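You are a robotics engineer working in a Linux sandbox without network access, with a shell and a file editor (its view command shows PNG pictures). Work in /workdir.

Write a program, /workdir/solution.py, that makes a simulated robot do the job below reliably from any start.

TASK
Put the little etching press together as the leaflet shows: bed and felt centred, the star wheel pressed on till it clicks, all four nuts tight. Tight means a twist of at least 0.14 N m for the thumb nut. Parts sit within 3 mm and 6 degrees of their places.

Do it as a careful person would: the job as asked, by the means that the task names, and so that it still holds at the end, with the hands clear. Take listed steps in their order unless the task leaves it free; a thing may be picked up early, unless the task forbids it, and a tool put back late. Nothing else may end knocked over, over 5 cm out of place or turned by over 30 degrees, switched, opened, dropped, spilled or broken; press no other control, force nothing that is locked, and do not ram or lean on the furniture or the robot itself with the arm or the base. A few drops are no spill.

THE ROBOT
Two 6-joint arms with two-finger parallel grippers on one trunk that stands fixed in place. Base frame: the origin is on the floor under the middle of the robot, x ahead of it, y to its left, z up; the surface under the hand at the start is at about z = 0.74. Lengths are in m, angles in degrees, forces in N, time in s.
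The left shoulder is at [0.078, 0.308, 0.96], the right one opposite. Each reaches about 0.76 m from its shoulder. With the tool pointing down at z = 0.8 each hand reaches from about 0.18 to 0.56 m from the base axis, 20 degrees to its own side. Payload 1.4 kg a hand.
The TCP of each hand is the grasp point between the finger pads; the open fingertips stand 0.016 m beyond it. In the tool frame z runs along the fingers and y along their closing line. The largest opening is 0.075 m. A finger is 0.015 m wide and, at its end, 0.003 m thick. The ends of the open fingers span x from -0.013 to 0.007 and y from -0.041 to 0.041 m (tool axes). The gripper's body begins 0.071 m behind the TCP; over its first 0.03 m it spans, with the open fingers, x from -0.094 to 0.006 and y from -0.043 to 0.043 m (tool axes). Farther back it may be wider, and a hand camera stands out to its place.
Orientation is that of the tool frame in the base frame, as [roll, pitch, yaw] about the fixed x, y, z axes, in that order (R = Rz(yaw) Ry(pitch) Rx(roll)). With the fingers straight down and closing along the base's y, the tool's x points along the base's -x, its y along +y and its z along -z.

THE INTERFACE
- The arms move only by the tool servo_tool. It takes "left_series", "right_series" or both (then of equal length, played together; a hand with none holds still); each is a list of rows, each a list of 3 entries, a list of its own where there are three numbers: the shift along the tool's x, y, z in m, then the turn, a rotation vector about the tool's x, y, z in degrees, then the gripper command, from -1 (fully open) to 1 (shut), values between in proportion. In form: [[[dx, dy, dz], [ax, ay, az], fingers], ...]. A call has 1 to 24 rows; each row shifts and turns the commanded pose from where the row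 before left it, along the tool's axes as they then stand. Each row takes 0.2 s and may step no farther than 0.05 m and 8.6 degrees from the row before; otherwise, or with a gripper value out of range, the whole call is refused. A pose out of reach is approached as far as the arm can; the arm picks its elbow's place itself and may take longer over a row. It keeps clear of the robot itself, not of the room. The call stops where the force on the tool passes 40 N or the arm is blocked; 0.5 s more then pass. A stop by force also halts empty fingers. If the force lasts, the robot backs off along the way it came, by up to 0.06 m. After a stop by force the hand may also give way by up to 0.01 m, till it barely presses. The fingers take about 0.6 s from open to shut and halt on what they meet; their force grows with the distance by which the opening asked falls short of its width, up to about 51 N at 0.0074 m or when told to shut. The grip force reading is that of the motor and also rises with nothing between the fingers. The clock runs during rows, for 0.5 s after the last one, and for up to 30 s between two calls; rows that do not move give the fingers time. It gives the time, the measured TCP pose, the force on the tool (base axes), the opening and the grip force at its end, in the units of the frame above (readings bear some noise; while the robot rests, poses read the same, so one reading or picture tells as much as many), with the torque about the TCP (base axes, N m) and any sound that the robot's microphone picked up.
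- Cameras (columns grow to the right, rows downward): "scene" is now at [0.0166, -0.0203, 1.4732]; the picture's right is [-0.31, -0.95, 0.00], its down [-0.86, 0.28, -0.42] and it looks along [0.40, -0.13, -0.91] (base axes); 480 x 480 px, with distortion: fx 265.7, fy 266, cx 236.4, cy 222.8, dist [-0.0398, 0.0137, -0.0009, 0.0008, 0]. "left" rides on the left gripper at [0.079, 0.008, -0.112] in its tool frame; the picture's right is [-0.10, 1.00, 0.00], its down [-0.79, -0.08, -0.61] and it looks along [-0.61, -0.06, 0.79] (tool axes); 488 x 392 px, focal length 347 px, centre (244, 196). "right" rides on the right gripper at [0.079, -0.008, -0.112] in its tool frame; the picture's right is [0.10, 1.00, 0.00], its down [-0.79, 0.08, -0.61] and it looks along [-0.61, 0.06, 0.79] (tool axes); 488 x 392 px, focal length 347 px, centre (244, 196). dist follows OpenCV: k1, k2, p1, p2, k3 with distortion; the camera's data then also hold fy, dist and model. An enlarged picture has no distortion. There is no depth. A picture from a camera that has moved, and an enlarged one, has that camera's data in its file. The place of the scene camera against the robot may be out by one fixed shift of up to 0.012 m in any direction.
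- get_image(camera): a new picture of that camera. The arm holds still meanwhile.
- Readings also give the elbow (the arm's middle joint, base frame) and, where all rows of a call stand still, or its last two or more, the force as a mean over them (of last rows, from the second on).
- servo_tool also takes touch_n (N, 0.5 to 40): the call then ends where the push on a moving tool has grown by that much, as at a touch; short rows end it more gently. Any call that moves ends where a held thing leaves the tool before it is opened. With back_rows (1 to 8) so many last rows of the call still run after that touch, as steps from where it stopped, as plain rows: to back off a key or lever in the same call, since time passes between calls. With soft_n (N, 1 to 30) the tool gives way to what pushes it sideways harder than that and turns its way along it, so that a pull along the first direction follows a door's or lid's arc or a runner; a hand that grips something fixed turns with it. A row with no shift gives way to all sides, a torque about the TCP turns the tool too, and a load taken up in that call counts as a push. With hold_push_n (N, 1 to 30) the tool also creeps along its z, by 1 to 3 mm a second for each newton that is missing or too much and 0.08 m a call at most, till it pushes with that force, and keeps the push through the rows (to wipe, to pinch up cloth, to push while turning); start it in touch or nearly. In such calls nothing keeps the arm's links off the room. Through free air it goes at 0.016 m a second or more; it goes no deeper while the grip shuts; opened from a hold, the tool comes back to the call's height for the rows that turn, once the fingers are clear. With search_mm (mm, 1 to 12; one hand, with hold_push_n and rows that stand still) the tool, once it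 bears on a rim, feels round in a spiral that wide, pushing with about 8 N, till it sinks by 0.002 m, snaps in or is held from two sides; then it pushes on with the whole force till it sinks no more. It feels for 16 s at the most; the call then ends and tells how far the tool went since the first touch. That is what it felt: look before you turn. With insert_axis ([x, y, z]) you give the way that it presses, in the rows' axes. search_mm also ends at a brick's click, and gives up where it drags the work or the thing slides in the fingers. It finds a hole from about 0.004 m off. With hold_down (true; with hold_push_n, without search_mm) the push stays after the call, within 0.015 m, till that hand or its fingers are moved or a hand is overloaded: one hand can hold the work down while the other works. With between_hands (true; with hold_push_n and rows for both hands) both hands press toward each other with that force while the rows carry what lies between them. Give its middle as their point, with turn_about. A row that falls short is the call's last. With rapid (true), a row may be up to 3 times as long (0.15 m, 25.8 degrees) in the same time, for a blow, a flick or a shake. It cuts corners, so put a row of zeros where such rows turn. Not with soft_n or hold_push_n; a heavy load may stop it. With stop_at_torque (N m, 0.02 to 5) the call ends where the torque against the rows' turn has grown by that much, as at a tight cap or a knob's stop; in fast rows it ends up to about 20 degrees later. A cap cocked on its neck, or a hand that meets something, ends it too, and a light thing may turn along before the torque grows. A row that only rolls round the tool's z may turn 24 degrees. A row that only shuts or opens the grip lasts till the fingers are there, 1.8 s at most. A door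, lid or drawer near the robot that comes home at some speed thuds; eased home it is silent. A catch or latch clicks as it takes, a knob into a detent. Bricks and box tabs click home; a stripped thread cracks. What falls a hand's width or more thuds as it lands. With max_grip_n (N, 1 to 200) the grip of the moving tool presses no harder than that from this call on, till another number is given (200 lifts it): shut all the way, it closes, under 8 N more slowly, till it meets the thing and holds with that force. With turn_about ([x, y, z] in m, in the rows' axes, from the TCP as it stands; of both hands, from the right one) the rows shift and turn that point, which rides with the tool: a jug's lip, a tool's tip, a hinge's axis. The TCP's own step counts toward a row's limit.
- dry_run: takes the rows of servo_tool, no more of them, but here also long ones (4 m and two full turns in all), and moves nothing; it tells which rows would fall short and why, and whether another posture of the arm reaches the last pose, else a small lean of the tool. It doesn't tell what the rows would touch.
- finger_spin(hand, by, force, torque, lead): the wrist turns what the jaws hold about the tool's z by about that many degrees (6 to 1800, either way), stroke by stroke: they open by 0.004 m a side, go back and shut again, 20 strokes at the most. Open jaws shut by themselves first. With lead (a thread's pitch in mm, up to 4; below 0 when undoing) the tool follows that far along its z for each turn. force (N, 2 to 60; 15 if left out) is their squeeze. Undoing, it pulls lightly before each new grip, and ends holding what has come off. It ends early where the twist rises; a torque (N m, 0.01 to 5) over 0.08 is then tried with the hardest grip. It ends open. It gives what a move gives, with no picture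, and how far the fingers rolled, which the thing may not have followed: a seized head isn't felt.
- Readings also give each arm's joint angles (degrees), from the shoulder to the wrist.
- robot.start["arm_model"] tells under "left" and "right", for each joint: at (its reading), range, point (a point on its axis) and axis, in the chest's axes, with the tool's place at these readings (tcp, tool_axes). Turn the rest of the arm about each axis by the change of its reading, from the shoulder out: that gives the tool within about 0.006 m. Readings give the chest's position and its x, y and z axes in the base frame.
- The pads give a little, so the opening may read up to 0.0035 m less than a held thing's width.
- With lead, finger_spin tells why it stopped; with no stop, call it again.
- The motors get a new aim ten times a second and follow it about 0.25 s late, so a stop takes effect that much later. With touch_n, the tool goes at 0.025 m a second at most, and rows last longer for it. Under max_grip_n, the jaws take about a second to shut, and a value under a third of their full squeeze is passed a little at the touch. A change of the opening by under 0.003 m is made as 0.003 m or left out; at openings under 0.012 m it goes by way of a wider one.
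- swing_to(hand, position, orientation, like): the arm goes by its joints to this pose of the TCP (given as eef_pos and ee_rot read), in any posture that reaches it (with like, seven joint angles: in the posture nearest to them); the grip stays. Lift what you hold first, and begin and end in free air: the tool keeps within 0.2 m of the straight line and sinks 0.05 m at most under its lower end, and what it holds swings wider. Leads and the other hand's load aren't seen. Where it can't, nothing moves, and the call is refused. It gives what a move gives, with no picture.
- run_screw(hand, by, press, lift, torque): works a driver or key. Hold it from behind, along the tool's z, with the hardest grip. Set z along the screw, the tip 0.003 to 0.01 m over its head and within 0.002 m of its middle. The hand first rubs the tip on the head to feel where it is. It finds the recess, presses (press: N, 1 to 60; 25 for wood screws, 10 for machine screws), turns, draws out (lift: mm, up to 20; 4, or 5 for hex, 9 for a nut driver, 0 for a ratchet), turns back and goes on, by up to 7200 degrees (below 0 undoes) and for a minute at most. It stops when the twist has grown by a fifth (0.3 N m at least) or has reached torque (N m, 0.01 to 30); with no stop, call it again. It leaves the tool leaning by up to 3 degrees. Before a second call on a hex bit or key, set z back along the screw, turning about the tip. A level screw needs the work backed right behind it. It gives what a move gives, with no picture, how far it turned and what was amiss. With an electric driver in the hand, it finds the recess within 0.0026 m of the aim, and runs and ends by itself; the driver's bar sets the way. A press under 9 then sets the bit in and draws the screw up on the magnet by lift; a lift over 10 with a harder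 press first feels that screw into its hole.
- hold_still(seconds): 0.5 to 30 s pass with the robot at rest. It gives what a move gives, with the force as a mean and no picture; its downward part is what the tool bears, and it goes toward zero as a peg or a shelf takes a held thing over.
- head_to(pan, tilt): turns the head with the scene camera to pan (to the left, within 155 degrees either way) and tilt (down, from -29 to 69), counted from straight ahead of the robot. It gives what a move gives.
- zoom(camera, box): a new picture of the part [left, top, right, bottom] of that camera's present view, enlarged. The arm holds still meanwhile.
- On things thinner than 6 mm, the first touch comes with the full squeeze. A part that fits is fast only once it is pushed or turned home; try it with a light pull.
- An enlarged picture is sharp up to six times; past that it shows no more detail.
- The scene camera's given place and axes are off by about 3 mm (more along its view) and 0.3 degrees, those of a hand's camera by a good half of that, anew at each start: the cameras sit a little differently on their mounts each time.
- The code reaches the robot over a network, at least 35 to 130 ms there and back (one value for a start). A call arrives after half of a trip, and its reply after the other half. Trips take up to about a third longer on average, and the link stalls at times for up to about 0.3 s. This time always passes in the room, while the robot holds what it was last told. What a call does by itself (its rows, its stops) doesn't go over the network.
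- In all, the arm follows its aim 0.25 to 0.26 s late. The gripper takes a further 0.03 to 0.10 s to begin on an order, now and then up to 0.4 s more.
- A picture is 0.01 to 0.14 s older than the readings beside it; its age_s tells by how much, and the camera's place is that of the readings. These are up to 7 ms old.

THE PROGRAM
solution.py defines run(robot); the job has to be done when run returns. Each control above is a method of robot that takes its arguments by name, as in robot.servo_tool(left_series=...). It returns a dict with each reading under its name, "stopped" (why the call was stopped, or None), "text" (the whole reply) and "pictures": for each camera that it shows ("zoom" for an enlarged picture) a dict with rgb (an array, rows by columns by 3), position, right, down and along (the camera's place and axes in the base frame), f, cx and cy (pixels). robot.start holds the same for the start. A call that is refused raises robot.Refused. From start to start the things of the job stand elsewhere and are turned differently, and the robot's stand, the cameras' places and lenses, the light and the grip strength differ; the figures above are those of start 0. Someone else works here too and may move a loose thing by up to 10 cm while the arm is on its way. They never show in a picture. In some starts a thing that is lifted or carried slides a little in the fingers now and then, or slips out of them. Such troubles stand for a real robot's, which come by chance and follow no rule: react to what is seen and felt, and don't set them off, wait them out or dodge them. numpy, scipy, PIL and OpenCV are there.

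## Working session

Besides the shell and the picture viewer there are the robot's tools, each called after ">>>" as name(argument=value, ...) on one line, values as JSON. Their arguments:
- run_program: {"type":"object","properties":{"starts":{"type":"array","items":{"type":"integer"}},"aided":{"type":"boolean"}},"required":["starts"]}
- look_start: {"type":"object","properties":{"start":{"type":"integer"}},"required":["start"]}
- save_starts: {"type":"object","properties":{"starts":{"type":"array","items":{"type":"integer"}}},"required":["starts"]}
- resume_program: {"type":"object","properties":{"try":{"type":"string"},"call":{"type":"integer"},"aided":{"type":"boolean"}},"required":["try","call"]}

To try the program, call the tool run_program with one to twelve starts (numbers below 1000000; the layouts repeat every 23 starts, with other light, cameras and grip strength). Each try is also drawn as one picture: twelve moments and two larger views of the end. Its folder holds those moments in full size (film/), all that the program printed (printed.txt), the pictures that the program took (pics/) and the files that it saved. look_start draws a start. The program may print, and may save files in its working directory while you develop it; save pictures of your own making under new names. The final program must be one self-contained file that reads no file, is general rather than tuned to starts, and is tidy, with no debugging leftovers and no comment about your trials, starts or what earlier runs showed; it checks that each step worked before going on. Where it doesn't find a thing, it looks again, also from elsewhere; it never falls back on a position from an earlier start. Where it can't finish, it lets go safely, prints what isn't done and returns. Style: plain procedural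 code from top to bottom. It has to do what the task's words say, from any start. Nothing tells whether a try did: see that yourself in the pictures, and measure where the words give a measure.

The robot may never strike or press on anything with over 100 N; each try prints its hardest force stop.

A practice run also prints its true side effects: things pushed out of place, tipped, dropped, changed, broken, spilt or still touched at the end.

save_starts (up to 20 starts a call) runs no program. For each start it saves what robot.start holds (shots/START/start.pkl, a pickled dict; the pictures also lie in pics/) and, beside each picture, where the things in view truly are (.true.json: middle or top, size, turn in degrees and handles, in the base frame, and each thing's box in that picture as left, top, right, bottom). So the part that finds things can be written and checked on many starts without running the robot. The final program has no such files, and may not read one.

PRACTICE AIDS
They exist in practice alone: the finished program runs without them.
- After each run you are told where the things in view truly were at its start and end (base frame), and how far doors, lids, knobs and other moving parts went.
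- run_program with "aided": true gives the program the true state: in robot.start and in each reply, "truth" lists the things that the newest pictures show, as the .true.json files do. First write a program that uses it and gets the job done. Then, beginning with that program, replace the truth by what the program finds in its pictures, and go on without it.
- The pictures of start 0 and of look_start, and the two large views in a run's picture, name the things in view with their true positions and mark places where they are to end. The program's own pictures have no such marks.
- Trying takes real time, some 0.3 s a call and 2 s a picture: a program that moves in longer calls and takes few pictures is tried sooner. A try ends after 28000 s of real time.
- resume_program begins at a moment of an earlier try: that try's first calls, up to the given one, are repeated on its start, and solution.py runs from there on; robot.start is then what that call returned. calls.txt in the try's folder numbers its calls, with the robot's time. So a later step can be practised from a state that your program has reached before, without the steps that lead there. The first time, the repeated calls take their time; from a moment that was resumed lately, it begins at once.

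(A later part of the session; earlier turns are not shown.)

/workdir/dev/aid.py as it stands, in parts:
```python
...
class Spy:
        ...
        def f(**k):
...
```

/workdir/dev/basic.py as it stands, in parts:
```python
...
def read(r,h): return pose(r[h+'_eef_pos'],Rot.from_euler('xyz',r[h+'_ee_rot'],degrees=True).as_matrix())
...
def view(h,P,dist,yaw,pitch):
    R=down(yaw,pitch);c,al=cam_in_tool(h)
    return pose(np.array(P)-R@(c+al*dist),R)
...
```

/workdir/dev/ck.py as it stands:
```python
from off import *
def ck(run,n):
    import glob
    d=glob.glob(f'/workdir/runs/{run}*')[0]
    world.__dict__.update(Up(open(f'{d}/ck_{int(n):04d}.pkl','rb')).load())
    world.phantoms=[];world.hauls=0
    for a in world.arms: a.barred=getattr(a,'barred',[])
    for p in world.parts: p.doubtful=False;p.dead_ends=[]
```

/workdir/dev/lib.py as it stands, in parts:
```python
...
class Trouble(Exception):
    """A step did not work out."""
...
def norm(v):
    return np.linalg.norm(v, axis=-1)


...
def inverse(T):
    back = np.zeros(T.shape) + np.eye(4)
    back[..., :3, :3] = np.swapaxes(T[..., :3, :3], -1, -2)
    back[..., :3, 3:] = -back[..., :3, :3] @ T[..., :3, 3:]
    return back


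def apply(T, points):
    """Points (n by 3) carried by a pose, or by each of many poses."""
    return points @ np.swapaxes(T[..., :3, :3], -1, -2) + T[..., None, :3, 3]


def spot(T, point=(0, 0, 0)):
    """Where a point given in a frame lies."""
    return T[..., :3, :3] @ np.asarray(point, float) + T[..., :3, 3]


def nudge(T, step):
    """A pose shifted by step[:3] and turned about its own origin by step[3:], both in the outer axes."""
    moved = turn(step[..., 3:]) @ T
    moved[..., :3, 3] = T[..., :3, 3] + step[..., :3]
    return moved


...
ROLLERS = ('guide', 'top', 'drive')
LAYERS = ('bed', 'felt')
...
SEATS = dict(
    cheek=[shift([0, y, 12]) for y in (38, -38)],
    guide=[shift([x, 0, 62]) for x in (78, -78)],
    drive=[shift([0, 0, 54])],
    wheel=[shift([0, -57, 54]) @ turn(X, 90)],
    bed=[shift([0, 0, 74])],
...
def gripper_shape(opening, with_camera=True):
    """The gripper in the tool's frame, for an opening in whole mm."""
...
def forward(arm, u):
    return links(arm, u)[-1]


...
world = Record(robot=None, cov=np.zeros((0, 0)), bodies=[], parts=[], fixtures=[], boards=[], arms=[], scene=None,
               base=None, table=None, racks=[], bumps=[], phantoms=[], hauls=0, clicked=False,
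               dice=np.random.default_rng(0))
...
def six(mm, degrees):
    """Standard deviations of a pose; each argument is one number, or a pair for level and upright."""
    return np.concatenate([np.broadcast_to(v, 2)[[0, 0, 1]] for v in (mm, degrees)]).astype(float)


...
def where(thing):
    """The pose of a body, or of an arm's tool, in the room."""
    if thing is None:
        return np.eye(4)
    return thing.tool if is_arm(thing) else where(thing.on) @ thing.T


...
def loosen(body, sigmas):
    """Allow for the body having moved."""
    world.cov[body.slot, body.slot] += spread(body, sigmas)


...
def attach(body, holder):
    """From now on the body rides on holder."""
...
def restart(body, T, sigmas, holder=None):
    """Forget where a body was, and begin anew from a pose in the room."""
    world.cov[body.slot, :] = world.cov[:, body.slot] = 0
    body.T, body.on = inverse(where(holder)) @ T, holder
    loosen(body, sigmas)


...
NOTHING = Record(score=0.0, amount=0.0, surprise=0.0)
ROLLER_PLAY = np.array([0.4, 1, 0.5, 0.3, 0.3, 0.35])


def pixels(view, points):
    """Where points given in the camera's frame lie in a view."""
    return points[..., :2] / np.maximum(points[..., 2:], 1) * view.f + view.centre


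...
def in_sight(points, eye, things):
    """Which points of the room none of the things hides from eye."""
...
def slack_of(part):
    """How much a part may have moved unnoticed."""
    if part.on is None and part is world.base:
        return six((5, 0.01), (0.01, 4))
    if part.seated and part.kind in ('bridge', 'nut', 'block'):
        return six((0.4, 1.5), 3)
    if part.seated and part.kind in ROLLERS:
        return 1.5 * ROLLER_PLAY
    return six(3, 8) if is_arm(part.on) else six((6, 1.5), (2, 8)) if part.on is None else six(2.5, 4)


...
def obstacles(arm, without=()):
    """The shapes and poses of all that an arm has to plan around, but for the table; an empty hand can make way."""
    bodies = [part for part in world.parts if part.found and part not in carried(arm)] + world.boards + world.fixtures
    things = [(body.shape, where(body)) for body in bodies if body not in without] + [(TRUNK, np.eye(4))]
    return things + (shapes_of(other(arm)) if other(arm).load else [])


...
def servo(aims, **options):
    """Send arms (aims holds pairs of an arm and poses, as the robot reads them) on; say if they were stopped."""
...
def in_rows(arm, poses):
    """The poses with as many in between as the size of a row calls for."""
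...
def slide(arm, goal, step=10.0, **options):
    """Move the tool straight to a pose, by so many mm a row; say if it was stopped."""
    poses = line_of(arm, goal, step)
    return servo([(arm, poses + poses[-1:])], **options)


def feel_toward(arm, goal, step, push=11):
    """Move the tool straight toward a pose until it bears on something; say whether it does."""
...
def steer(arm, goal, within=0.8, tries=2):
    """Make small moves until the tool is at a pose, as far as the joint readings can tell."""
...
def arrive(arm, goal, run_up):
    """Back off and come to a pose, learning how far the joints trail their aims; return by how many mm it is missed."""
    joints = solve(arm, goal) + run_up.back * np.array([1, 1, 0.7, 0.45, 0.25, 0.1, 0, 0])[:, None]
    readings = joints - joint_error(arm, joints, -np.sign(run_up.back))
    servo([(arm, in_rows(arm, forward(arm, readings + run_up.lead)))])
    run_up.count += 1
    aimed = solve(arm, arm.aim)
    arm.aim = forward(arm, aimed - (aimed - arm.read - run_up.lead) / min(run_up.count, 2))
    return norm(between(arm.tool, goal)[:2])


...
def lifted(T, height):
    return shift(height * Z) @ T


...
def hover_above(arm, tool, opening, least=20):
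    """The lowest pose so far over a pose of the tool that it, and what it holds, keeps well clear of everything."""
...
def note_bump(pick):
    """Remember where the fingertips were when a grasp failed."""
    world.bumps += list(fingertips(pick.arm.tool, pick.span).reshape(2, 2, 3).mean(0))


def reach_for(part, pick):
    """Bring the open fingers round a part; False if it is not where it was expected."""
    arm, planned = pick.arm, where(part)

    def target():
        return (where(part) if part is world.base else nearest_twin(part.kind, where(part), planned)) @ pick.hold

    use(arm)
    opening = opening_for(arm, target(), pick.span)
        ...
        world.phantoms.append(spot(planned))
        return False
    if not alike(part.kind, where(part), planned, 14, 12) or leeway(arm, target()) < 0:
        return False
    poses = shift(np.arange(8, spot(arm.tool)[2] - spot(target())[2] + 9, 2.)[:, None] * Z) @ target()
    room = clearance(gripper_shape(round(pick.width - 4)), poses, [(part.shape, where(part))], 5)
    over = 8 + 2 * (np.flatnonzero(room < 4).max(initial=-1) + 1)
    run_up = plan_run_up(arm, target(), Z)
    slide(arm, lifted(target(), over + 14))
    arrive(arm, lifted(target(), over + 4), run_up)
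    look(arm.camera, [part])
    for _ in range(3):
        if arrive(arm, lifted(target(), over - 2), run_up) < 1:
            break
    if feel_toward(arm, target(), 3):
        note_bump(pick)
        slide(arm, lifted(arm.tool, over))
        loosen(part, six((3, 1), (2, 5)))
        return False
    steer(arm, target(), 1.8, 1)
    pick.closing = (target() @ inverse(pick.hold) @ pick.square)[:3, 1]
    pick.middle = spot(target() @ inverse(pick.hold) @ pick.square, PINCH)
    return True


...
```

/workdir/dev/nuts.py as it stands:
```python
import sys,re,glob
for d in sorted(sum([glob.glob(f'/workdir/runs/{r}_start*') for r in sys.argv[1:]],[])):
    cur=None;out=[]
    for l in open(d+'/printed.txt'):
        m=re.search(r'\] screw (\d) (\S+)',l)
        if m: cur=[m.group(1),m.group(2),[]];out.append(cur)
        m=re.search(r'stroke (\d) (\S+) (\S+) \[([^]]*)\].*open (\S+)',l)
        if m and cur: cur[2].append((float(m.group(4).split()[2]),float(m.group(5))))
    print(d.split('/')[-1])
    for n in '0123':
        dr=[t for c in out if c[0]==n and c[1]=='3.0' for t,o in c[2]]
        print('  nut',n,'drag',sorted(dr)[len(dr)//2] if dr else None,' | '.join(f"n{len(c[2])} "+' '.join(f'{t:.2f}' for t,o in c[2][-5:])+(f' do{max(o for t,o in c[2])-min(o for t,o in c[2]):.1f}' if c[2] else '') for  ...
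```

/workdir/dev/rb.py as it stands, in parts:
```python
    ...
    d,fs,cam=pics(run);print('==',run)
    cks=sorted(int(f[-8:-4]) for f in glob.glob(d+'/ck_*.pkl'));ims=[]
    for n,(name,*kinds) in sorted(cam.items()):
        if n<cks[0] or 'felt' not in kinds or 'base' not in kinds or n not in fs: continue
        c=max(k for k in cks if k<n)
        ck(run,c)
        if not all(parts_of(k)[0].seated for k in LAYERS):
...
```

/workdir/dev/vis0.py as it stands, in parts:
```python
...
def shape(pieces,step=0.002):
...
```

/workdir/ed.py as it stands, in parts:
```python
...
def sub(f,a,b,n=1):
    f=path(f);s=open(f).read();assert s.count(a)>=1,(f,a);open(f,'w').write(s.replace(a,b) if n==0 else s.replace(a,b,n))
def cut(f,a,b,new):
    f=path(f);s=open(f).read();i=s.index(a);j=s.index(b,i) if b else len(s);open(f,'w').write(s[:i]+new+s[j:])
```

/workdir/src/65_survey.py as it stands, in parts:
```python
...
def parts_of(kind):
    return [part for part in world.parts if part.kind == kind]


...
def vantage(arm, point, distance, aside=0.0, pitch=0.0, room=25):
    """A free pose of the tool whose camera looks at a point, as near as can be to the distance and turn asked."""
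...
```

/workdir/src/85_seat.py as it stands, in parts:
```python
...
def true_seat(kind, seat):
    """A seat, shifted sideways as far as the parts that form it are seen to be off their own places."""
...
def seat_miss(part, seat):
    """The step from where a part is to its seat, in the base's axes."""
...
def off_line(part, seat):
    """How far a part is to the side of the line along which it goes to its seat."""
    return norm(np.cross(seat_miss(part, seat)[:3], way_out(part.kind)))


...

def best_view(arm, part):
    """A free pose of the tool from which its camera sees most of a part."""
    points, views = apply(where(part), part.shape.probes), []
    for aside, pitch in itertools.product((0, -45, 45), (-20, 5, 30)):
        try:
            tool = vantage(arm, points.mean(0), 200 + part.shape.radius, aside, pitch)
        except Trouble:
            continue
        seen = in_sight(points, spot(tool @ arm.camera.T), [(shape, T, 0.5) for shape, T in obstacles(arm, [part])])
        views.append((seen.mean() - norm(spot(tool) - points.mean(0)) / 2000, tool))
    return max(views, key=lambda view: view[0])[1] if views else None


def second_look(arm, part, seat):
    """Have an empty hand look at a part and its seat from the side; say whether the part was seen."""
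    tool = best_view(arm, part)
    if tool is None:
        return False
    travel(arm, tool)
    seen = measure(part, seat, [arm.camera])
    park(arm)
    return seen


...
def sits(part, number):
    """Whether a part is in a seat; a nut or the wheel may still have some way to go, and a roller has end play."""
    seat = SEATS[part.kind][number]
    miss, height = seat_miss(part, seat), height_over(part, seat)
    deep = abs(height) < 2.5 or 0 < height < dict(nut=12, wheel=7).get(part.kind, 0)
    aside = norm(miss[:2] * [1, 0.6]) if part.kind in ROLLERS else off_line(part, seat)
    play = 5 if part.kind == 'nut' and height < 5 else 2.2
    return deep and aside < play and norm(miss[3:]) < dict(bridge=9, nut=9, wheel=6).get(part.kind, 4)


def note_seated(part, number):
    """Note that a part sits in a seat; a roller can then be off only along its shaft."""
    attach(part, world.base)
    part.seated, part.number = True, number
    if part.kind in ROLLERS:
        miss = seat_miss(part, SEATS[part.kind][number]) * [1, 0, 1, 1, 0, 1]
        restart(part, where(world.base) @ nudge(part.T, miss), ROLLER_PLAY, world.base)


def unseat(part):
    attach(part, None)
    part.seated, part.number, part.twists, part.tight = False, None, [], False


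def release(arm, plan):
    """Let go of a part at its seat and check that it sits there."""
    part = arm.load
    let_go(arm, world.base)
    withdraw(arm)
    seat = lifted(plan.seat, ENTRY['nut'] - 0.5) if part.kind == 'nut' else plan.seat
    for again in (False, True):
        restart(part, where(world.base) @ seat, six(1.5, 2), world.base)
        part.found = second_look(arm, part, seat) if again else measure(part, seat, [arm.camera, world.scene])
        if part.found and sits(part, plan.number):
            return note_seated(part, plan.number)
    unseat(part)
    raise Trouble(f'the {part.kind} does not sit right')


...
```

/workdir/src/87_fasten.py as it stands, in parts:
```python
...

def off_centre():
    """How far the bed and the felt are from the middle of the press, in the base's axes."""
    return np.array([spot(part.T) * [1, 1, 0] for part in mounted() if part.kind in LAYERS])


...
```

View /tmp/a.png

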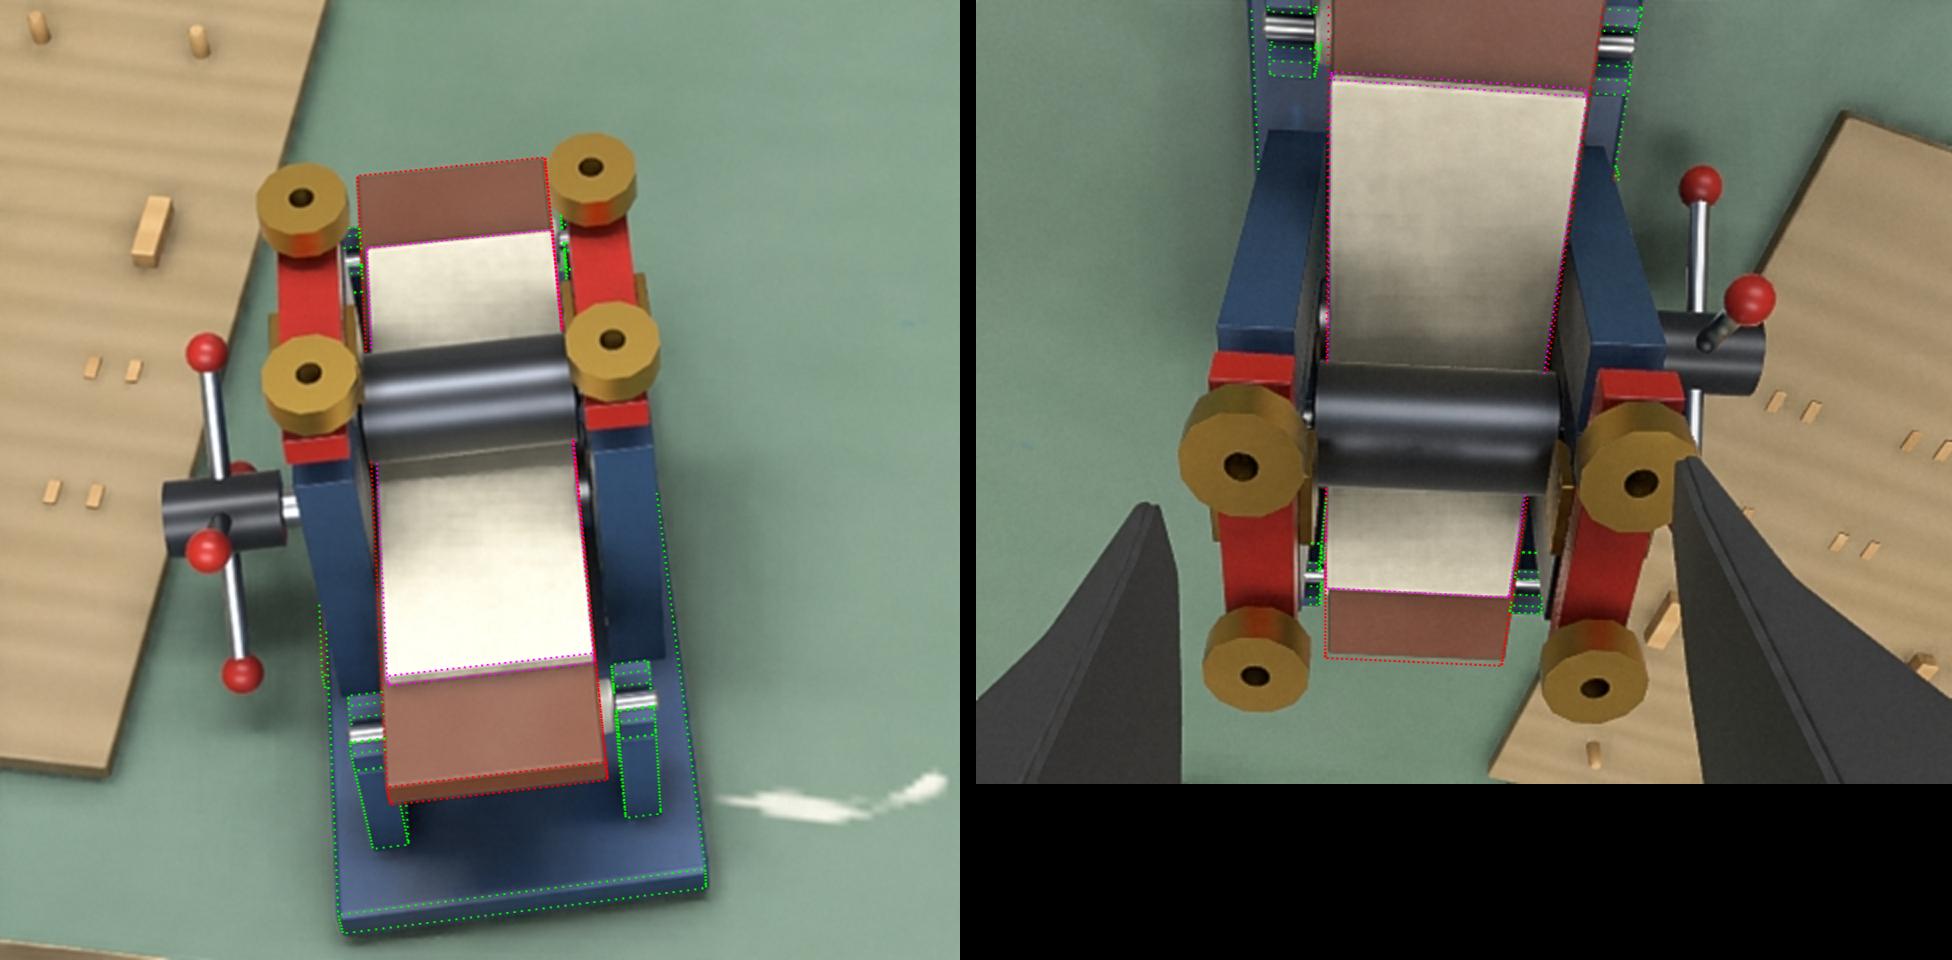

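```bash
cd /workdir/dev; python3 - <<'E'
import re
s=open('rb.py').read()
s=s.replace("        c=max(k for k in cks if k<n)\n","        if not any(-9<n-k<=0 for k in cen): continue\n        c=max(k for k in cks if k<n)\n")
s=s.replace("    cks=sorted(int(f[-8:-4])","    cen=[int(l[1:].split()[0]) for l in open(d+'/printed.txt') if ' centre [' in l or \"release 0 [('felt\" in l]\n    cks=sorted(int(f[-8:-4])",1)
open('rb.py','w').write(s)
E
python3 rb.py 042_start72 042_start60 042_start66 042_start44 040_start36 040_start37 040_start43 040_start49 040_start62 040_start65 2>&1 | cut -c1-130
```

```text
== 042_start72
486 right base 0.74/106 | felt 1 0.82/196 [-1.1 -0.4  2.3 -0.5] sd 1.6 | bed 1 0.82/135 [ 0.3  0.3 -0.  -0.2] sd 0.9
487 scene base 0.69/793 | felt 0 0.45/223 [ 0.  0. -0.  0.] sd 4.0 | bed 1 0.74/249 [-0.8  0.4  0.  -0.1] sd 0.5
491 right base 0.67/62 | felt 1 0.86/222 [ 2.1 -0.8 -0.  -0.3] sd 0.5 | bed 1 0.85/67 [ 2.6 -0.1 -3.6 -0.5] sd 3.1
492 scene base 0.69/790 | felt 1 0.63/225 [ 2.  -0.5 -0.  -0. ] sd 0.5 | bed 1 0.80/244 [-0.7  0.3  0.  -0.2] sd 0.5
1221 scene base 0.71/650 | felt 1 0.71/189 [ 5.3 -1.  -0.  -0.2] sd 0.6 | bed 1 0.85/249 [ 2.5 -0.1 -0.  -0.3] sd 0.6
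1223 left  base 0.67/640 | felt 1 0.82/139 [ 4.3 -1.  -0.  -0.5] sd 0.3 | bed 1 0.80/224 [ 2.3  0.1  0.  -0.2] sd 0.3
1239 scene base 0.72/654 | felt 1 0.72/189 [ 5.3 -1.  -0.  -0.2] sd 0.6 | bed 1 0.84/249 [ 2.6 -0.1 -0.  -0.3] sd 0.6
1241 left  base 0.69/695 | felt 1 0.79/135 [ 4.4 -0.8 -0.  -0.7] sd 0.3 | bed 1 0.80/238 [ 2.4  0.2  0.  -0.4] sd 0.3
1269 scene base 0.73/649 | felt 1 0.72/189 [ 1.4 -0.2 -0.  -0.5] sd 0.6 | bed 1 0.84/248 [-1.4  0.8  0.  -0.6] sd 0.6
1272 left  base 0.69/531 | felt 1 0.83/150 [ 0.3  0.1  0.  -0.8] sd 0.3 | bed 1 0.85/209 [-1.8  1.3  0.  -0.7] sd 0.3
1565 scene base 0.71/655 | felt 1 0.72/188 [ 1.2 -0.  -0.  -0.6] sd 0.6 | bed 1 0.84/249 [-1.2  0.9  0.  -0.7] sd 0.6
1567 left  base 0.69/645 | felt 1 0.83/110 [ 0.  -0.5 -0.  -0.9] sd 0.3 | bed 1 0.81/202 [-1.6  0.8  0.  -0.6] sd 0.3
== 042_start60
608 right base 0.65/127 | felt 1 0.79/196 [ 0.2 -0.2  3.6 -0.4] sd 1.6 | bed 1 0.83/137 [-2.  -1.9 -0.  -0.2] sd 0.9
609 scene base 0.59/649 | felt 0 0.51/339 [ 0.  0. -0.  0.] sd 4.0 | bed 1 0.51/211 [-1.   2.5 -0.   2.2] sd 0.6
613 right base 0.76/45 | felt 1 0.85/222 [-2.  -0.4 -0.  -0.2] sd 0.5 | bed 1 0.79/130 [-0.8 -1.9 -0.  -0.1] sd 0.8
614 scene base 0.57/698 | felt 1 0.63/79 [-1.9  1.2 -0.5  1.2] sd 2.6 | bed 1 0.60/316 [-0.9 -5.   0.7 -2.6] sd 1.5
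1232 scene base 0.76/523 | felt 1 0.86/140 [-7.  -0.3 -0.  -0.6] sd 0.6 | bed 1 0.80/163 [-5.5 -1.8 -1.  -0.1] sd 1.5
1235 right base 0.70/528 | felt 1 0.86/98 [-6.6 -0.6 -0.  -0.4] sd 0.3 | bed 1 0.80/213 [-5.1 -1.4 -0.  -0.5] sd 0.3
1272 scene base 0.76/522 | felt 1 0.84/192 [-6.1  0.4 -0.  -1.3] sd 0.6 | bed 1 0.79/203 [-4.8 -0.8 -1.1 -1. ] sd 1.5
1275 right base 0.70/488 | felt 1 0.85/97 [-6.2  0.1 -0.  -1.2] sd 0.3 | bed 1 0.80/214 [-4.7 -0.7 -0.  -1.1] sd 0.3
1318 scene base 0.76/524 | felt 1 0.85/161 [-10.3   1.7  -2.   -1.4] sd 1.5 | bed 1 0.80/235 [-9.4  1.5 -1.9 -1.3] sd 1.5
1321 right base 0.69/506 | felt 1 0.87/97 [-11.3   2.2  -0.2  -1.5] sd 0.6 | bed 1 0.82/205 [-10.2   3.3  -0.9  -2.1] sd 0.6
1363 scene base 0.76/522 | felt 1 0.84/185 [-1.3  0.6 -0.  -1. ] sd 0.6 | bed 1 0.80/219 [-0.1 -0.  -0.3 -0.9] sd 1.5
1366 left  base 0.81/185 | felt 1 0.84/229 [-1.3  0.5 -0.  -1.3] sd 0.4 | bed 1 0.75/235 [ 0.   0.3 -0.  -1.3] sd 0.4
1767 scene base 0.77/604 | felt 1 0.84/190 [-2.9  0.2 -0.  -1.3] sd 0.6 | bed 1 0.80/205 [-1.2 -0.8 -0.4 -1.2] sd 1.6
1770 left  base 0.78/245 | felt 1 0.86/195 [-2.6  0.1 -0.  -1.7] sd 0.4 | bed 1 0.80/229 [ 0.7 -1.3 -2.4 -1.7] sd 1.1
== 042_start66
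521 right base 0.67/90 | felt 1 0.84/251 [ 3.7  1.3  0.  -0.4] sd 0.7 | bed 1 0.85/111 [2.8 0.9 0.  0. ] sd 1.0
522 scene base 0.70/715 | felt 1 0.77/243 [ 2.4  0.6  0.  -0.1] sd 0.5 | bed 1 0.74/260 [1.  0.4 0.  0.1] sd 0.5
524 right base 0.74/292 | felt 1 0.86/246 [ 2.9  0.6 -0.  -0.5] sd 0.3 | bed 1 0.85/230 [-0.1  0.1 -0.  -0.4] sd 0.5
1250 scene base 0.73/596 | felt 1 0.83/226 [ 2.8  1.2  0.  -0.4] sd 0.5 | bed 1 0.83/248 [ 0.9  0.5  0.  -0.1] sd 0.5
1253 right base 0.73/203 | felt 1 0.83/218 [ 3.8  1.9 -0.  -0.7] sd 0.4 | bed 1 0.80/188 [-0.   1.3 -0.  -0.5] sd 0.6
1294 scene base 0.71/597 | felt 1 0.83/226 [ 2.  -0.3 -0.   0.9] sd 0.5 | bed 1 0.82/249 [-0.2 -1.  -0.   0.9] sd 0.5
1297 right base 0.72/179 | felt 1 0.86/184 [ 2.7 -0.5 -0.   1.1] sd 0.4 | bed 1 0.82/193 [-1.  -1.1 -0.   0.9] sd 0.5
1326 scene base 0.72/598 | felt 1 0.83/227 [-0.3  0.8  0.   0.4] sd 0.5 | bed 1 0.83/246 [-2.6  0.3  0.   0.3] sd 0.5
1329 right base 0.76/173 | felt 1 0.80/290 [-0.   0.8 -0.   0.5] sd 0.4 | bed 1 0.82/237 [-3.3  0.4 -0.   0.1] sd 0.6
1371 scene base 0.73/597 | felt 1 0.84/226 [1.9 0.5 0.  1.1] sd 0.5 | bed 1 0.83/248 [-0.5 -0.2 -0.   1.1] sd 0.5
1374 right base 0.71/192 | felt 1 0.85/271 [ 1.9  0.4 -0.   1.2] sd 0.4 | bed 1 0.82/193 [-1.7 -0.2 -0.   1. ] sd 0.5
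1672 scene base 0.74/584 | felt 1 0.86/163 [1.2 0.3 0.  1.1] sd 0.5 | bed 1 0.83/243 [-1.3 -0.2 -0.   1.1] sd 0.5
1675 right base 0.75/173 | felt 1 0.85/228 [ 2.3  0.8 -0.   1.3] sd 0.4 | bed 1 0.80/191 [-1.7  0.3 -0.   1.2] sd 0.6
== 042_start44
498 scene base 0.59/721 | felt 0 0.41/302 [ 0. -0. -0.  0.] sd 4.0 | bed 1 0.65/213 [-0.1  3.3 -0.  -2.4] sd 0.6
500 right base 0.70/119 | felt 1 0.84/194 [2.4 0.7 4.5 1. ] sd 1.8 | bed 1 0.82/133 [-0.8  1.2 -0.6  0.8] sd 1.7
501 scene base 0.59/743 | felt 0 0.52/338 [-0.  0.  0.  0.] sd 4.0 | bed 1 0.66/196 [ 0.2 -0.8  0.3  0.3] sd 1.4
505 right base 0.70/61 | felt 1 0.86/237 [0.8 0.4 0.  1. ] sd 0.6 | bed 1 0.85/126 [-1.2  1.2 -0.   0.8] sd 0.9
506 scene base 0.58/710 | felt 1 0.59/279 [-0.4 -2.8  0.4 -2.6] sd 1.4 | bed 1 0.60/217 [-0.3  3.3 -0.   1.4] sd 0.6
1181 scene base 0.75/603 | felt 1 0.83/194 [-4.8 -0.2 -0.  -0. ] sd 0.6 | bed 1 0.80/204 [-4.8  0.7 -0.  -0.5] sd 0.6
1184 right base 0.66/577 | felt 1 0.86/98 [-3.2 -0.3 -0.  -0.2] sd 0.3 | bed 1 0.80/179 [-4.1  1.1  0.  -0.6] sd 0.3
1209 scene base 0.74/605 | felt 1 0.80/189 [-0.9 -0.3  0.  -0.1] sd 0.6 | bed 1 0.80/204 [-1.1  0.6 -0.  -0.5] sd 0.6
1212 right base 0.64/516 | felt 1 0.86/100 [ 0.6 -0.5 -0.  -0.4] sd 0.3 | bed 1 0.80/187 [-0.8  0.7  0.  -0.4] sd 0.3
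1596 scene base 0.74/610 | felt 1 0.82/188 [-0.9 -0.1 -0.  -0.2] sd 0.6 | bed 1 0.79/204 [-1.1  0.7 -0.  -0.5] sd 0.6
1599 right base 0.65/497 | felt 1 0.85/155 [ 0.3  0.2  0.  -0.3] sd 0.3 | bed 1 0.79/212 [-0.7  1.2  0.  -0.5] sd 0.3
== 040_start36
438 scene base 0.36/672 | felt 1 0.62/95 [ 3.  -0.3  0.5  0. ] sd 2.4 | bed 0 0.38/263 [ 0.  0. -0.  0.] sd 4.0
440 right base 0.60/96 | felt 1 0.86/135 [ 0.4 -0.8  0.   0.1] sd 0.2 | bed 1 0.85/125 [-0.6 -0.4 -0.   0.2] sd 0.3
441 scene base 0.35/693 | felt 0 0.34/253 [ 0.  0. -0.  0.] sd 4.0 | bed 0 0.40/255 [ 0.  0. -0.  0.] sd 4.0
445 right base 0.68/237 | felt 1 0.85/149 [-0.3 -0.4  0.   0.5] sd 0.2 | bed 1 0.78/130 [-1.1 -1.  -0.   1.9] sd 0.2
446 scene base 0.29/681 | felt 0 0.28/263 [ 0.  0. -0.  0.] sd 4.0 | bed 0 0.39/210 [ 0.  0. -0.  0.] sd 4.0
1068 scene base 0.75/636 | felt 1 0.86/131 [-2.  -0.1 -0.3  0.1] sd 1.4 | bed 1 0.78/238 [-1.  -1.2 -0.   1. ] sd 0.6
1071 right base 0.73/571 | felt 1 0.85/109 [-0.9 -0.7 -0.   0.7] sd 0.3 | bed 1 0.81/229 [-0.6 -0.8 -0.   1.1] sd 0.3
1383 scene base 0.73/644 | felt 1 0.86/28 [ 0.  -0.  -0.   0.1] sd 4.0 | bed 1 0.76/241 [-1.5 -1.3 -0.   0.9] sd 0.6
1386 right base 0.71/553 | felt 1 0.85/109 [-0.9 -0.8 -0.   0.6] sd 0.3 | bed 1 0.80/228 [-0.5 -0.9 -0.   1.1] sd 0.3
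== 040_start37
== 040_start43
978 right base 0.64/98 | felt 1 0.85/220 [ 1.4  1.3 -0.   0.1] sd 0.7 | bed 1 0.76/113 [ 1.6  0.6 -0.  -0.7] sd 1.0
979 scene base 0.65/704 | felt 1 0.73/274 [ 0.2  0.   0.1 -0.4] sd 0.6 | bed 1 0.76/274 [ 1.3 -0.4 -0.   0.4] sd 0.6
981 right base 0.71/223 | felt 1 0.86/291 [ 1.1  0.8 -0.   0.4] sd 0.4 | bed 1 0.81/157 [ 2.6 -1.  -0.   0.5] sd 0.5
== 040_start49
== 040_start62
== 040_start65
```

```bash
cd /workdir; grep -h " creep " runs/042_*/printed.txt | cut -c1-110 | head -50; python3 dev/nuts.py 042 | head -40
```

```text
[230 t463] creep None [ 0.5  1.3 -3.1  0.6 -0.3  0.2] F [-6.3  4.1  2.2] 
[265 t514] creep None [-0.   1.6 -2.4  0.3 -0.2  0. ] F [-2.4  4.6  0.8] 
[300 t572] creep None [-0.7  1.4 -8.1  0.5  0.6  0.5] F [-3.8  2.8  6.9] 
[320 t609] creep None [-0.9 -1.7 -0.9 -0.1  0.  -0.1] F [-2.9 -2.3 -3.5] 
[487 t890] creep None [-0.2 -1.5 -0.3 -0.   0.1  0.2] F [ 0.4 -0.7  1.6] 
[490 t895] creep None [ 1.1  4.6  2.5  1.3 -0.5  0.3] F [-2.7 -1.6  4.2] 
[493 t900] creep None [-1.3  1.1  0.   0.1  0.3  0.4] F [-0.5 -0.2  1.1] 
[496 t906] creep None [-0.2  0.7  0.8 -0.1  0.1  0.5] F [-0.2 -0.6  0.8] 
[499 t912] creep None [ 0.7  1.  -1.  -0.2  0.3  0.6] F [ 0.2 -0.6  1.9] 
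[528 t960] creep None [-1.7  0.7 -0.6 -0.  -0.1  0.1] F [ 2.8  3.4 -4.2] 
[291 t546] creep None [-0.3  1.5 -3.3  0.6 -0.3  0.3] F [-6.5  2.3  1.1] 
[326 t592] creep None [ 0.3  0.8 -1.4  0.1  0.  -0.1] F [-2.9  3.3  0.6] 
[363 t653] creep None [-1.5 -0.1 -1.1 -0.   0.4  0.1] F [ 2.   3.5 -3.8] 
[522 t912] creep None [-1.9 -0.4 -1.1 -0.5  0.2  0.4] F [-0.1  0.4  1. ] 
[525 t916] creep None [ 0.6 -2.2 -0.8 -0.3 -0.1  0.2] F [-1.1  0.7  1.3] 
[528 t920] creep None [-2.3 -0.3 -1.6 -0.4  0.   0.6] F [-0.5 -0.2  1.1] 
[531 t924] creep None [-1.1 -1.8 -1.3  0.1  0.2  0.1] F [ 0.4  0.7 -0.5] 
[534 t928] creep None [-2.3 -0.4 -1.8 -0.6  0.1  0.5] F [-0.1  1.   0.6] 
[572 t992] creep None [-1.2  0.7 -0.6 -0.3  0.2 -0.1] F [0.  0.2 0.8] 
[575 t996] creep None [-1.4  1.2 -0.8 -0.3  0.1  0.2] F [0.1 0.1 1. ] 
[637 t1096] creep None [-2.9 -2.2 -6.3 -0.6  0.8 -0. ] F [-0.9  2.4  3.6] 
[655 t1126] creep None [-1.1  0.5 -0.9  0.2  0.1  0.1] F [ 2.9  2.7 -3.6] 
[183 t383] creep None [-1.2  0.7 -6.2  0.2  0.6 -0.2] F [-6.6  3.8  5.9] 
[228 t462] creep None [-0.6 -0.5 -1.9  0.5  0.3 -0.1] F [-4.1  5.1  0.8] 
[262 t514] creep None [-0.7 -1.8 -2.6 -0.  -0.1 -0.3] F [-6.   1.   0.3] 
[295 t566] creep None [-0.  -2.   0.1 -0.2 -0.2 -0.1] F [ 5.1  1.2 -3.5] 
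[503 t913] creep None [-1.1  2.1 -0.3  0.  -0.   0.6] F [0.3 0.  2.2] 
[506 t918] creep None [ 0.4 -0.7 -0.2 -0.2 -0.   0. ] F [-0.4 -0.4  1.4] 
[509 t922] creep None [-1.7  3.   0.2  0.   0.   0.7] F [-0.7  0.5  1.2] 
[512 t926] creep None [-0.4 -0.1  0.3 -0.   0.3  0.2] F [-0.4 -0.8  0.6] 
[515 t930] creep None [-0.8  2.3  1.   0.1 -0.2  0.4] F [-1.1  0.   1.3] 
[552 t996] creep None [-0.5 -0.1 -0.9 -0.1 -0.  -0.1] F [ 0.  -0.6 -5.7] 
[178 t361] creep None [ 0.2 -0.4 -2.8  0.2 -0.2 -0.2] F [-4.   3.6  3. ] 
[210 t405] creep None [ 0.6 -0.2 -1.6 -0.2  0.2  0.1] F [-5.9  1.6 -0.2] 
[244 t460] creep None [ 0.2 -1.2 -1.4 -0.2  0.1  0.1] F [ 5.2  4.  -4.4] 
[449 t809] creep None [-2.8 -1.9 -1.6 -0.4  0.2  0.3] F [-1.3  0.4  0.6] 
[452 t814] creep None [-0.  -3.  -1.1 -0.2 -0.1 -0.1] F [ 0.8 -0.7 -0.6] 
[455 t818] creep None [-2.4 -1.8 -1.1 -0.3 -0.   0.3] F [-0.4  0.5  1.6] 
[516 t916] creep None [ 0.1 -0.7 -0.5 -0.  -0.3 -0.1] F [ 0.  -1.  -5.1] 
[199 t389] creep None [-1.2  1.1 -0.6  0.1  0.   0. ] F [-4.3  1.1  0.9] 
[232 t433] creep None [-1.4  2.2 -2.7  0.1  0.2  0.2] F [-4.1  4.9 -0.3] 
[252 t471] creep None [ 0.3 -1.4 -7.1  0.   0.3  0. ] F [ 1.4 -4.8  7.6] 
[266 t489] creep None [-0.7  0.9 -0.8  0.   0.   0. ] F [-3.1  4.  -0.3] 
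[305 t557] creep None [-2.4  1.  -9.4 -0.2  0.8  0.3] F [1.  2.6 5.1] 
[324 t592] creep None [-2.3 -2.3 -4.2 -0.8  0.3 -0.2] F [-2.2 -2.1 -1.9] 
[664 t1144] creep None [-2.3  0.8 -1.2 -0.   0.6  0.1] F [-0.5 -0.9 -4.5] 
[191 t376] creep None [ 0.4 -0.7 -2.8  0.3 -0.3 -0.5] F [ 1.4 -3.5  4.2] 
[224 t421] creep None [ 0.4  0.2 -1.6  0.1 -0.1  0.3] F [-7.   1.3  0.1] 
[258 t474] creep None [ 0.2 -1.  -1.  -0.5 -0.5  0.3] F [ 1.3 -4.  -0.6] 
[400 t721] creep None [-3.2 -0.4 -1.6  0.2  0.1  0.4] F [-0.4 -0.2  0.3] 
042_start44
  nut 0 drag 0.05 n2 0.27 0.36 do0.0 | n3 0.19 0.34 0.29 do0.0
  nut 1 drag 0.05 n0  | n0  | n2 0.36 0.39 do0.0 | n1 0.37 do0.0
  nut 2 drag 0.05 n1 0.25 do0.0 | n1 0.33 do0.0
  nut 3 drag 0.05 n1 0.36 do0.0 | n1 0.37 do0.0
042_start60
  nut 0 drag 0.06 n1 0.31 do0.0 | n1 0.32 do0.0
  nut 1 drag 0.07 n3 0.23 0.30 0.43 do0.6 | n1 0.37 do0.0
  nut 2 drag 0.05 n52 0.18 0.22 0.20 0.28 0.30 do0.4 | n1 0.30 do0.0
  nut 3 drag 0.07 n1 0.31 do0.0 | n1 0.34 do0.0
042_start66
  nut 0 drag 0.07 n1 0.27 do0.0 | n1 0.30 do0.0
  nut 1 drag 0.06 n6 0.24 0.31 0.15 0.41 0.26 do0.6 | n1 0.36 do0.0
  nut 2 drag 0.06 n5 0.20 0.25 0.26 0.29 0.35 do0.6 | n4 0.20 0.19 0.12 0.01 do22.9 | n4 0.37 0.25 0.27 0.37 do0.6
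  nut 3 drag 0.06 n2 0.30 0.31 do0.0 | n8 0.31 0.13 0.18 0.40 0.33 do0.4
042_start72
  nut 0 drag 0.06 n3 0.24 0.38 0.34 do0.4 | n3 0.25 0.27 0.32 do0.4
  nut 1 drag 0.07 n8 0.32 0.14 0.17 0.37 0.29 do0.4 | n1 0.42 do0.0
  nut 2 drag 0.07 n14 0.24 0.31 0.17 0.39 0.30 do0.4 | n21 0.21 0.31 0.18 0.47 0.29 do0.8
  nut 3 drag 0.06 n5 0.24 0.29 0.18 0.37 0.29 do0.4 | n3 0.17 0.40 0.26 do0.4
042_start85
  nut 0 drag 0.05 n1 0.36 do0.0 | n1 0.37 do0.0
  nut 1 drag 0.07 n2 0.48 0.34 do0.3 | n1 0.34 do0.0
  nut 2 drag 0.06 n3 0.15 0.42 0.31 do0.3 | n4 0.13 0.21 0.43 0.30 do0.3
  nut 3 drag 0.07 n5 0.20 0.44 0.22 0.42 0.41 do0.4 | n0  | n3 0.19 0.38 0.30 do0.3
042_start88
  nut 0 drag 0.06 n119 0.22 0.20 0.21 0.29 0.30 do0.4 | n1 0.35 do0.0
  nut 1 drag 0.06 n99 0.16 0.21 0.22 0.26 0.30 do0.6 | n32 0.21 0.18 0.27 0.16 0.01 do23.0 | n15 0.22 0.23 0.15 0.17 0.04 do5.4 | n26 0.18 0.24 0.21 0.20 0.01 do23.0 | n66 0.22 0.18 0.24 0.16 0.05 do22.4 | n6 0.21 0.17 0.31 0.16 0.03 do23.0 | n26 0.23 0.15 0.26 0.15 -0.01 do23.0
  nut 2 drag 0.06 n3 0.20 0.31 0.36 do0.2 | n1 0.31 do0.0
  nut 3 drag 0.06 n1 0.37 do0.0 | n38 0.24 0.21 0.24 0.27 0.34 do0.6
```

```bash
cd /workdir; grep -h -B1 " arrive " runs/04[02]_*/printed.txt runs/03[78]_*/printed.txt | grep STOP | cut -c1-170; cat ed.py; python3 - <<'E'
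from ed import *
sub('50',"ROLLER_PLAY = np.array([0.4, 1, 0.5, 0.3, 0.3, 0.35])\n","""ROLLER_PLAY = np.array([0.4, 1, 0.5, 0.3, 0.3, 0.35])
LAYER_PLAY = np.array([3, 1, 0.15, 0.08, 0.08, 0.7])
""")
sub('50',"""    if part.seated and part.kind in ROLLERS:
        return 1.5 * ROLLER_PLAY
""","""    if part.seated and part.kind in ROLLERS + LAYERS:
        return 1.5 * (ROLLER_PLAY if part.kind in ROLLERS else LAYER_PLAY)
""")
sub('60',"""    servo([(arm, in_rows(arm, forward(arm, readings + run_up.lead)))])
    run_up.count += 1
""","""    stopped = servo([(arm, in_rows(arm, forward(arm, readings + run_up.lead)))])
    if stopped and 'limit' in stopped and 'force' in stopped:
        raise Trouble(f'the {arm.name} hand has met something')
    run_up.count += 1
""")
sub('75','''def reach_for(part, pick):''','''def come_down(arm, goal):
    """Bring the tool to a pose below it, feeling its way if that is far; False if it is held up."""
    height = spot(arm.tool)[2] - spot(goal)[2]
    if height > 10:
        steer(arm, lifted(goal, height), 1.5)
        if feel_toward(arm, goal, 8, 14):
            return False
    slide(arm, goal)
    return True


def back_off(part, pick):
    """Take the open fingers up from something that they have met on their way to a part."""
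    note_bump(pick)
    slide(pick.arm, hover_above(pick.arm, pick.arm.tool, pick.arm.opening))
    loosen(part, six((3, 1), (2, 5)))
    return False


def reach_for(part, pick):''')
sub('75',"""    slide(arm, lifted(target(), over + 14))
""","""    if not come_down(arm, lifted(target(), over + 14)):
        return back_off(part, pick)
""")
sub('75',"""    if feel_toward(arm, target(), 3):
        note_bump(pick)
        slide(arm, lifted(arm.tool, over))
        loosen(part, six((3, 1), (2, 5)))
        return False
""","""    if feel_toward(arm, target(), 3):
        return back_off(part, pick)
""")
cut('85','def best_view(','def second_look(','''def best_view(arm, part):
    """A free pose of the tool from which its camera sees most of a part, or of both ends of the bed or the felt."""
    ends = np.abs(part.shape.probes[:, 0]) > part.shape.high[0] - 1
    points, views = apply(where(part), part.shape.probes[ends | (part.kind not in LAYERS)]), []
    things = [(shape, T, 0.5) for shape, T in obstacles(arm, [part])]
    for aside, pitch in itertools.product((0, -45, 45), (-20, 5, 30)):
        try:
            tool = vantage(arm, points.mean(0), 200 + part.shape.radius, aside, pitch)
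        except Trouble:
            continue
        C = tool @ arm.camera.T
        uv = pixels(arm.camera, apply(inverse(C), points))
        seen = in_sight(points, spot(C), things + [(gripper_shape(round(arm.opening), False), tool, 0)])
        seen &= ((uv > 8) & (uv < arm.camera.size - 8)).all(1)
        views.append((seen.mean() - norm(spot(tool) - points.mean(0)) / 2000, tool))
    return max(views, key=lambda view: view[0])[1] if views else None


''')
sub('85',"""    aside = norm(miss[:2] * [1, 0.6]) if part.kind in ROLLERS else off_line(part, seat)
""","""    aside = norm(miss[:2] * [1, 0.6]) if part.kind in ROLLERS else \\
        norm(miss[:2] * [0.2, 1]) if part.kind in LAYERS else off_line(part, seat)
""")
sub('85','''    """Whether a part is in a seat; a nut or the wheel may still have some way to go, and a roller has end play."""''',
'''    """Whether a part is in a seat; a nut, the wheel, the bed or the felt may have some way to go, and a roller has play."""''')
cut('85','def note_seated(','def unseat(','''def note_seated(part, number):
    """Note that a part sits in a seat: a roller can then be off only along its shaft, and the felt rides on the bed."""
    holder, miss = parts_of('bed')[0] if part.kind == 'felt' else world.base, seat_miss(part, SEATS[part.kind][number])
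    attach(part, world.base)
    part.seated, part.number = True, number
    if part.kind in ROLLERS:
        restart(part, where(world.base) @ nudge(part.T, miss * [1, 0, 1, 1, 0, 1]), ROLLER_PLAY, holder)
    if part.kind in LAYERS:
        restart(part, where(world.base) @ nudge(part.T, miss * [0, 0, 1, 1, 1, 0]), LAYER_PLAY, holder)


''')
sub('85',"""        restart(part, where(world.base) @ seat, six(1.5, 2), world.base)
""","""        restart(part, where(world.base) @ true_seat(part.kind, seat) if part.kind in LAYERS else where(world.base) @ seat,
                LAYER_PLAY if part.kind in LAYERS else six(1.5, 2), world.base)
""")
cut('87','def off_centre(',None,'')
open('src/87_fasten.py','w').write(open('src/87_fasten.py').read() if False else '') if False else None
E
tail -5 src/87*; grep -h "STOP" runs/042_start72/printed.txt | grep -v touch | cut -c1-220 | sort | uniq | head
```

```text
import glob
def path(f): return glob.glob(f'/workdir/src/{f}*')[0] if f[0].isdigit() else f
def sub(f,a,b,n=1):
    f=path(f);s=open(f).read();assert s.count(a)>=1,(f,a);open(f,'w').write(s.replace(a,b) if n==0 else s.replace(a,b,n))
def cut(f,a,b,new):
    f=path(f);s=open(f).read();i=s.index(a);j=s.index(b,i) if b else len(s);open(f,'w').write(s[:i]+new+s[j:])
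    withdraw(arm)
    if not far_enough(nut, level):
        raise Trouble('a nut turns without coming down')


[1229 t2348]   STOP servo_tool stopped in row 8 (left hand): the force on the tool passed its limit at 54 N (the readings are from after the stop)
[1230 t2349]   STOP servo_tool stopped in row 3 (left hand): the force on the tool passed its limit at 47 N (the readings are from after the stop)
[1232 t2350]   STOP servo_tool stopped in row 3 (left hand): the force on the tool passed its limit at 59 N (the readings are from after the stop)
[1233 t2352]   STOP servo_tool stopped in row 3 (left hand): the force on the tool passed its limit at 67 N (the readings are from after the stop)
[1234 t2353]   STOP servo_tool stopped in row 3 (left hand): the force on the tool passed its limit at 56 N (the readings are from after the stop)
```

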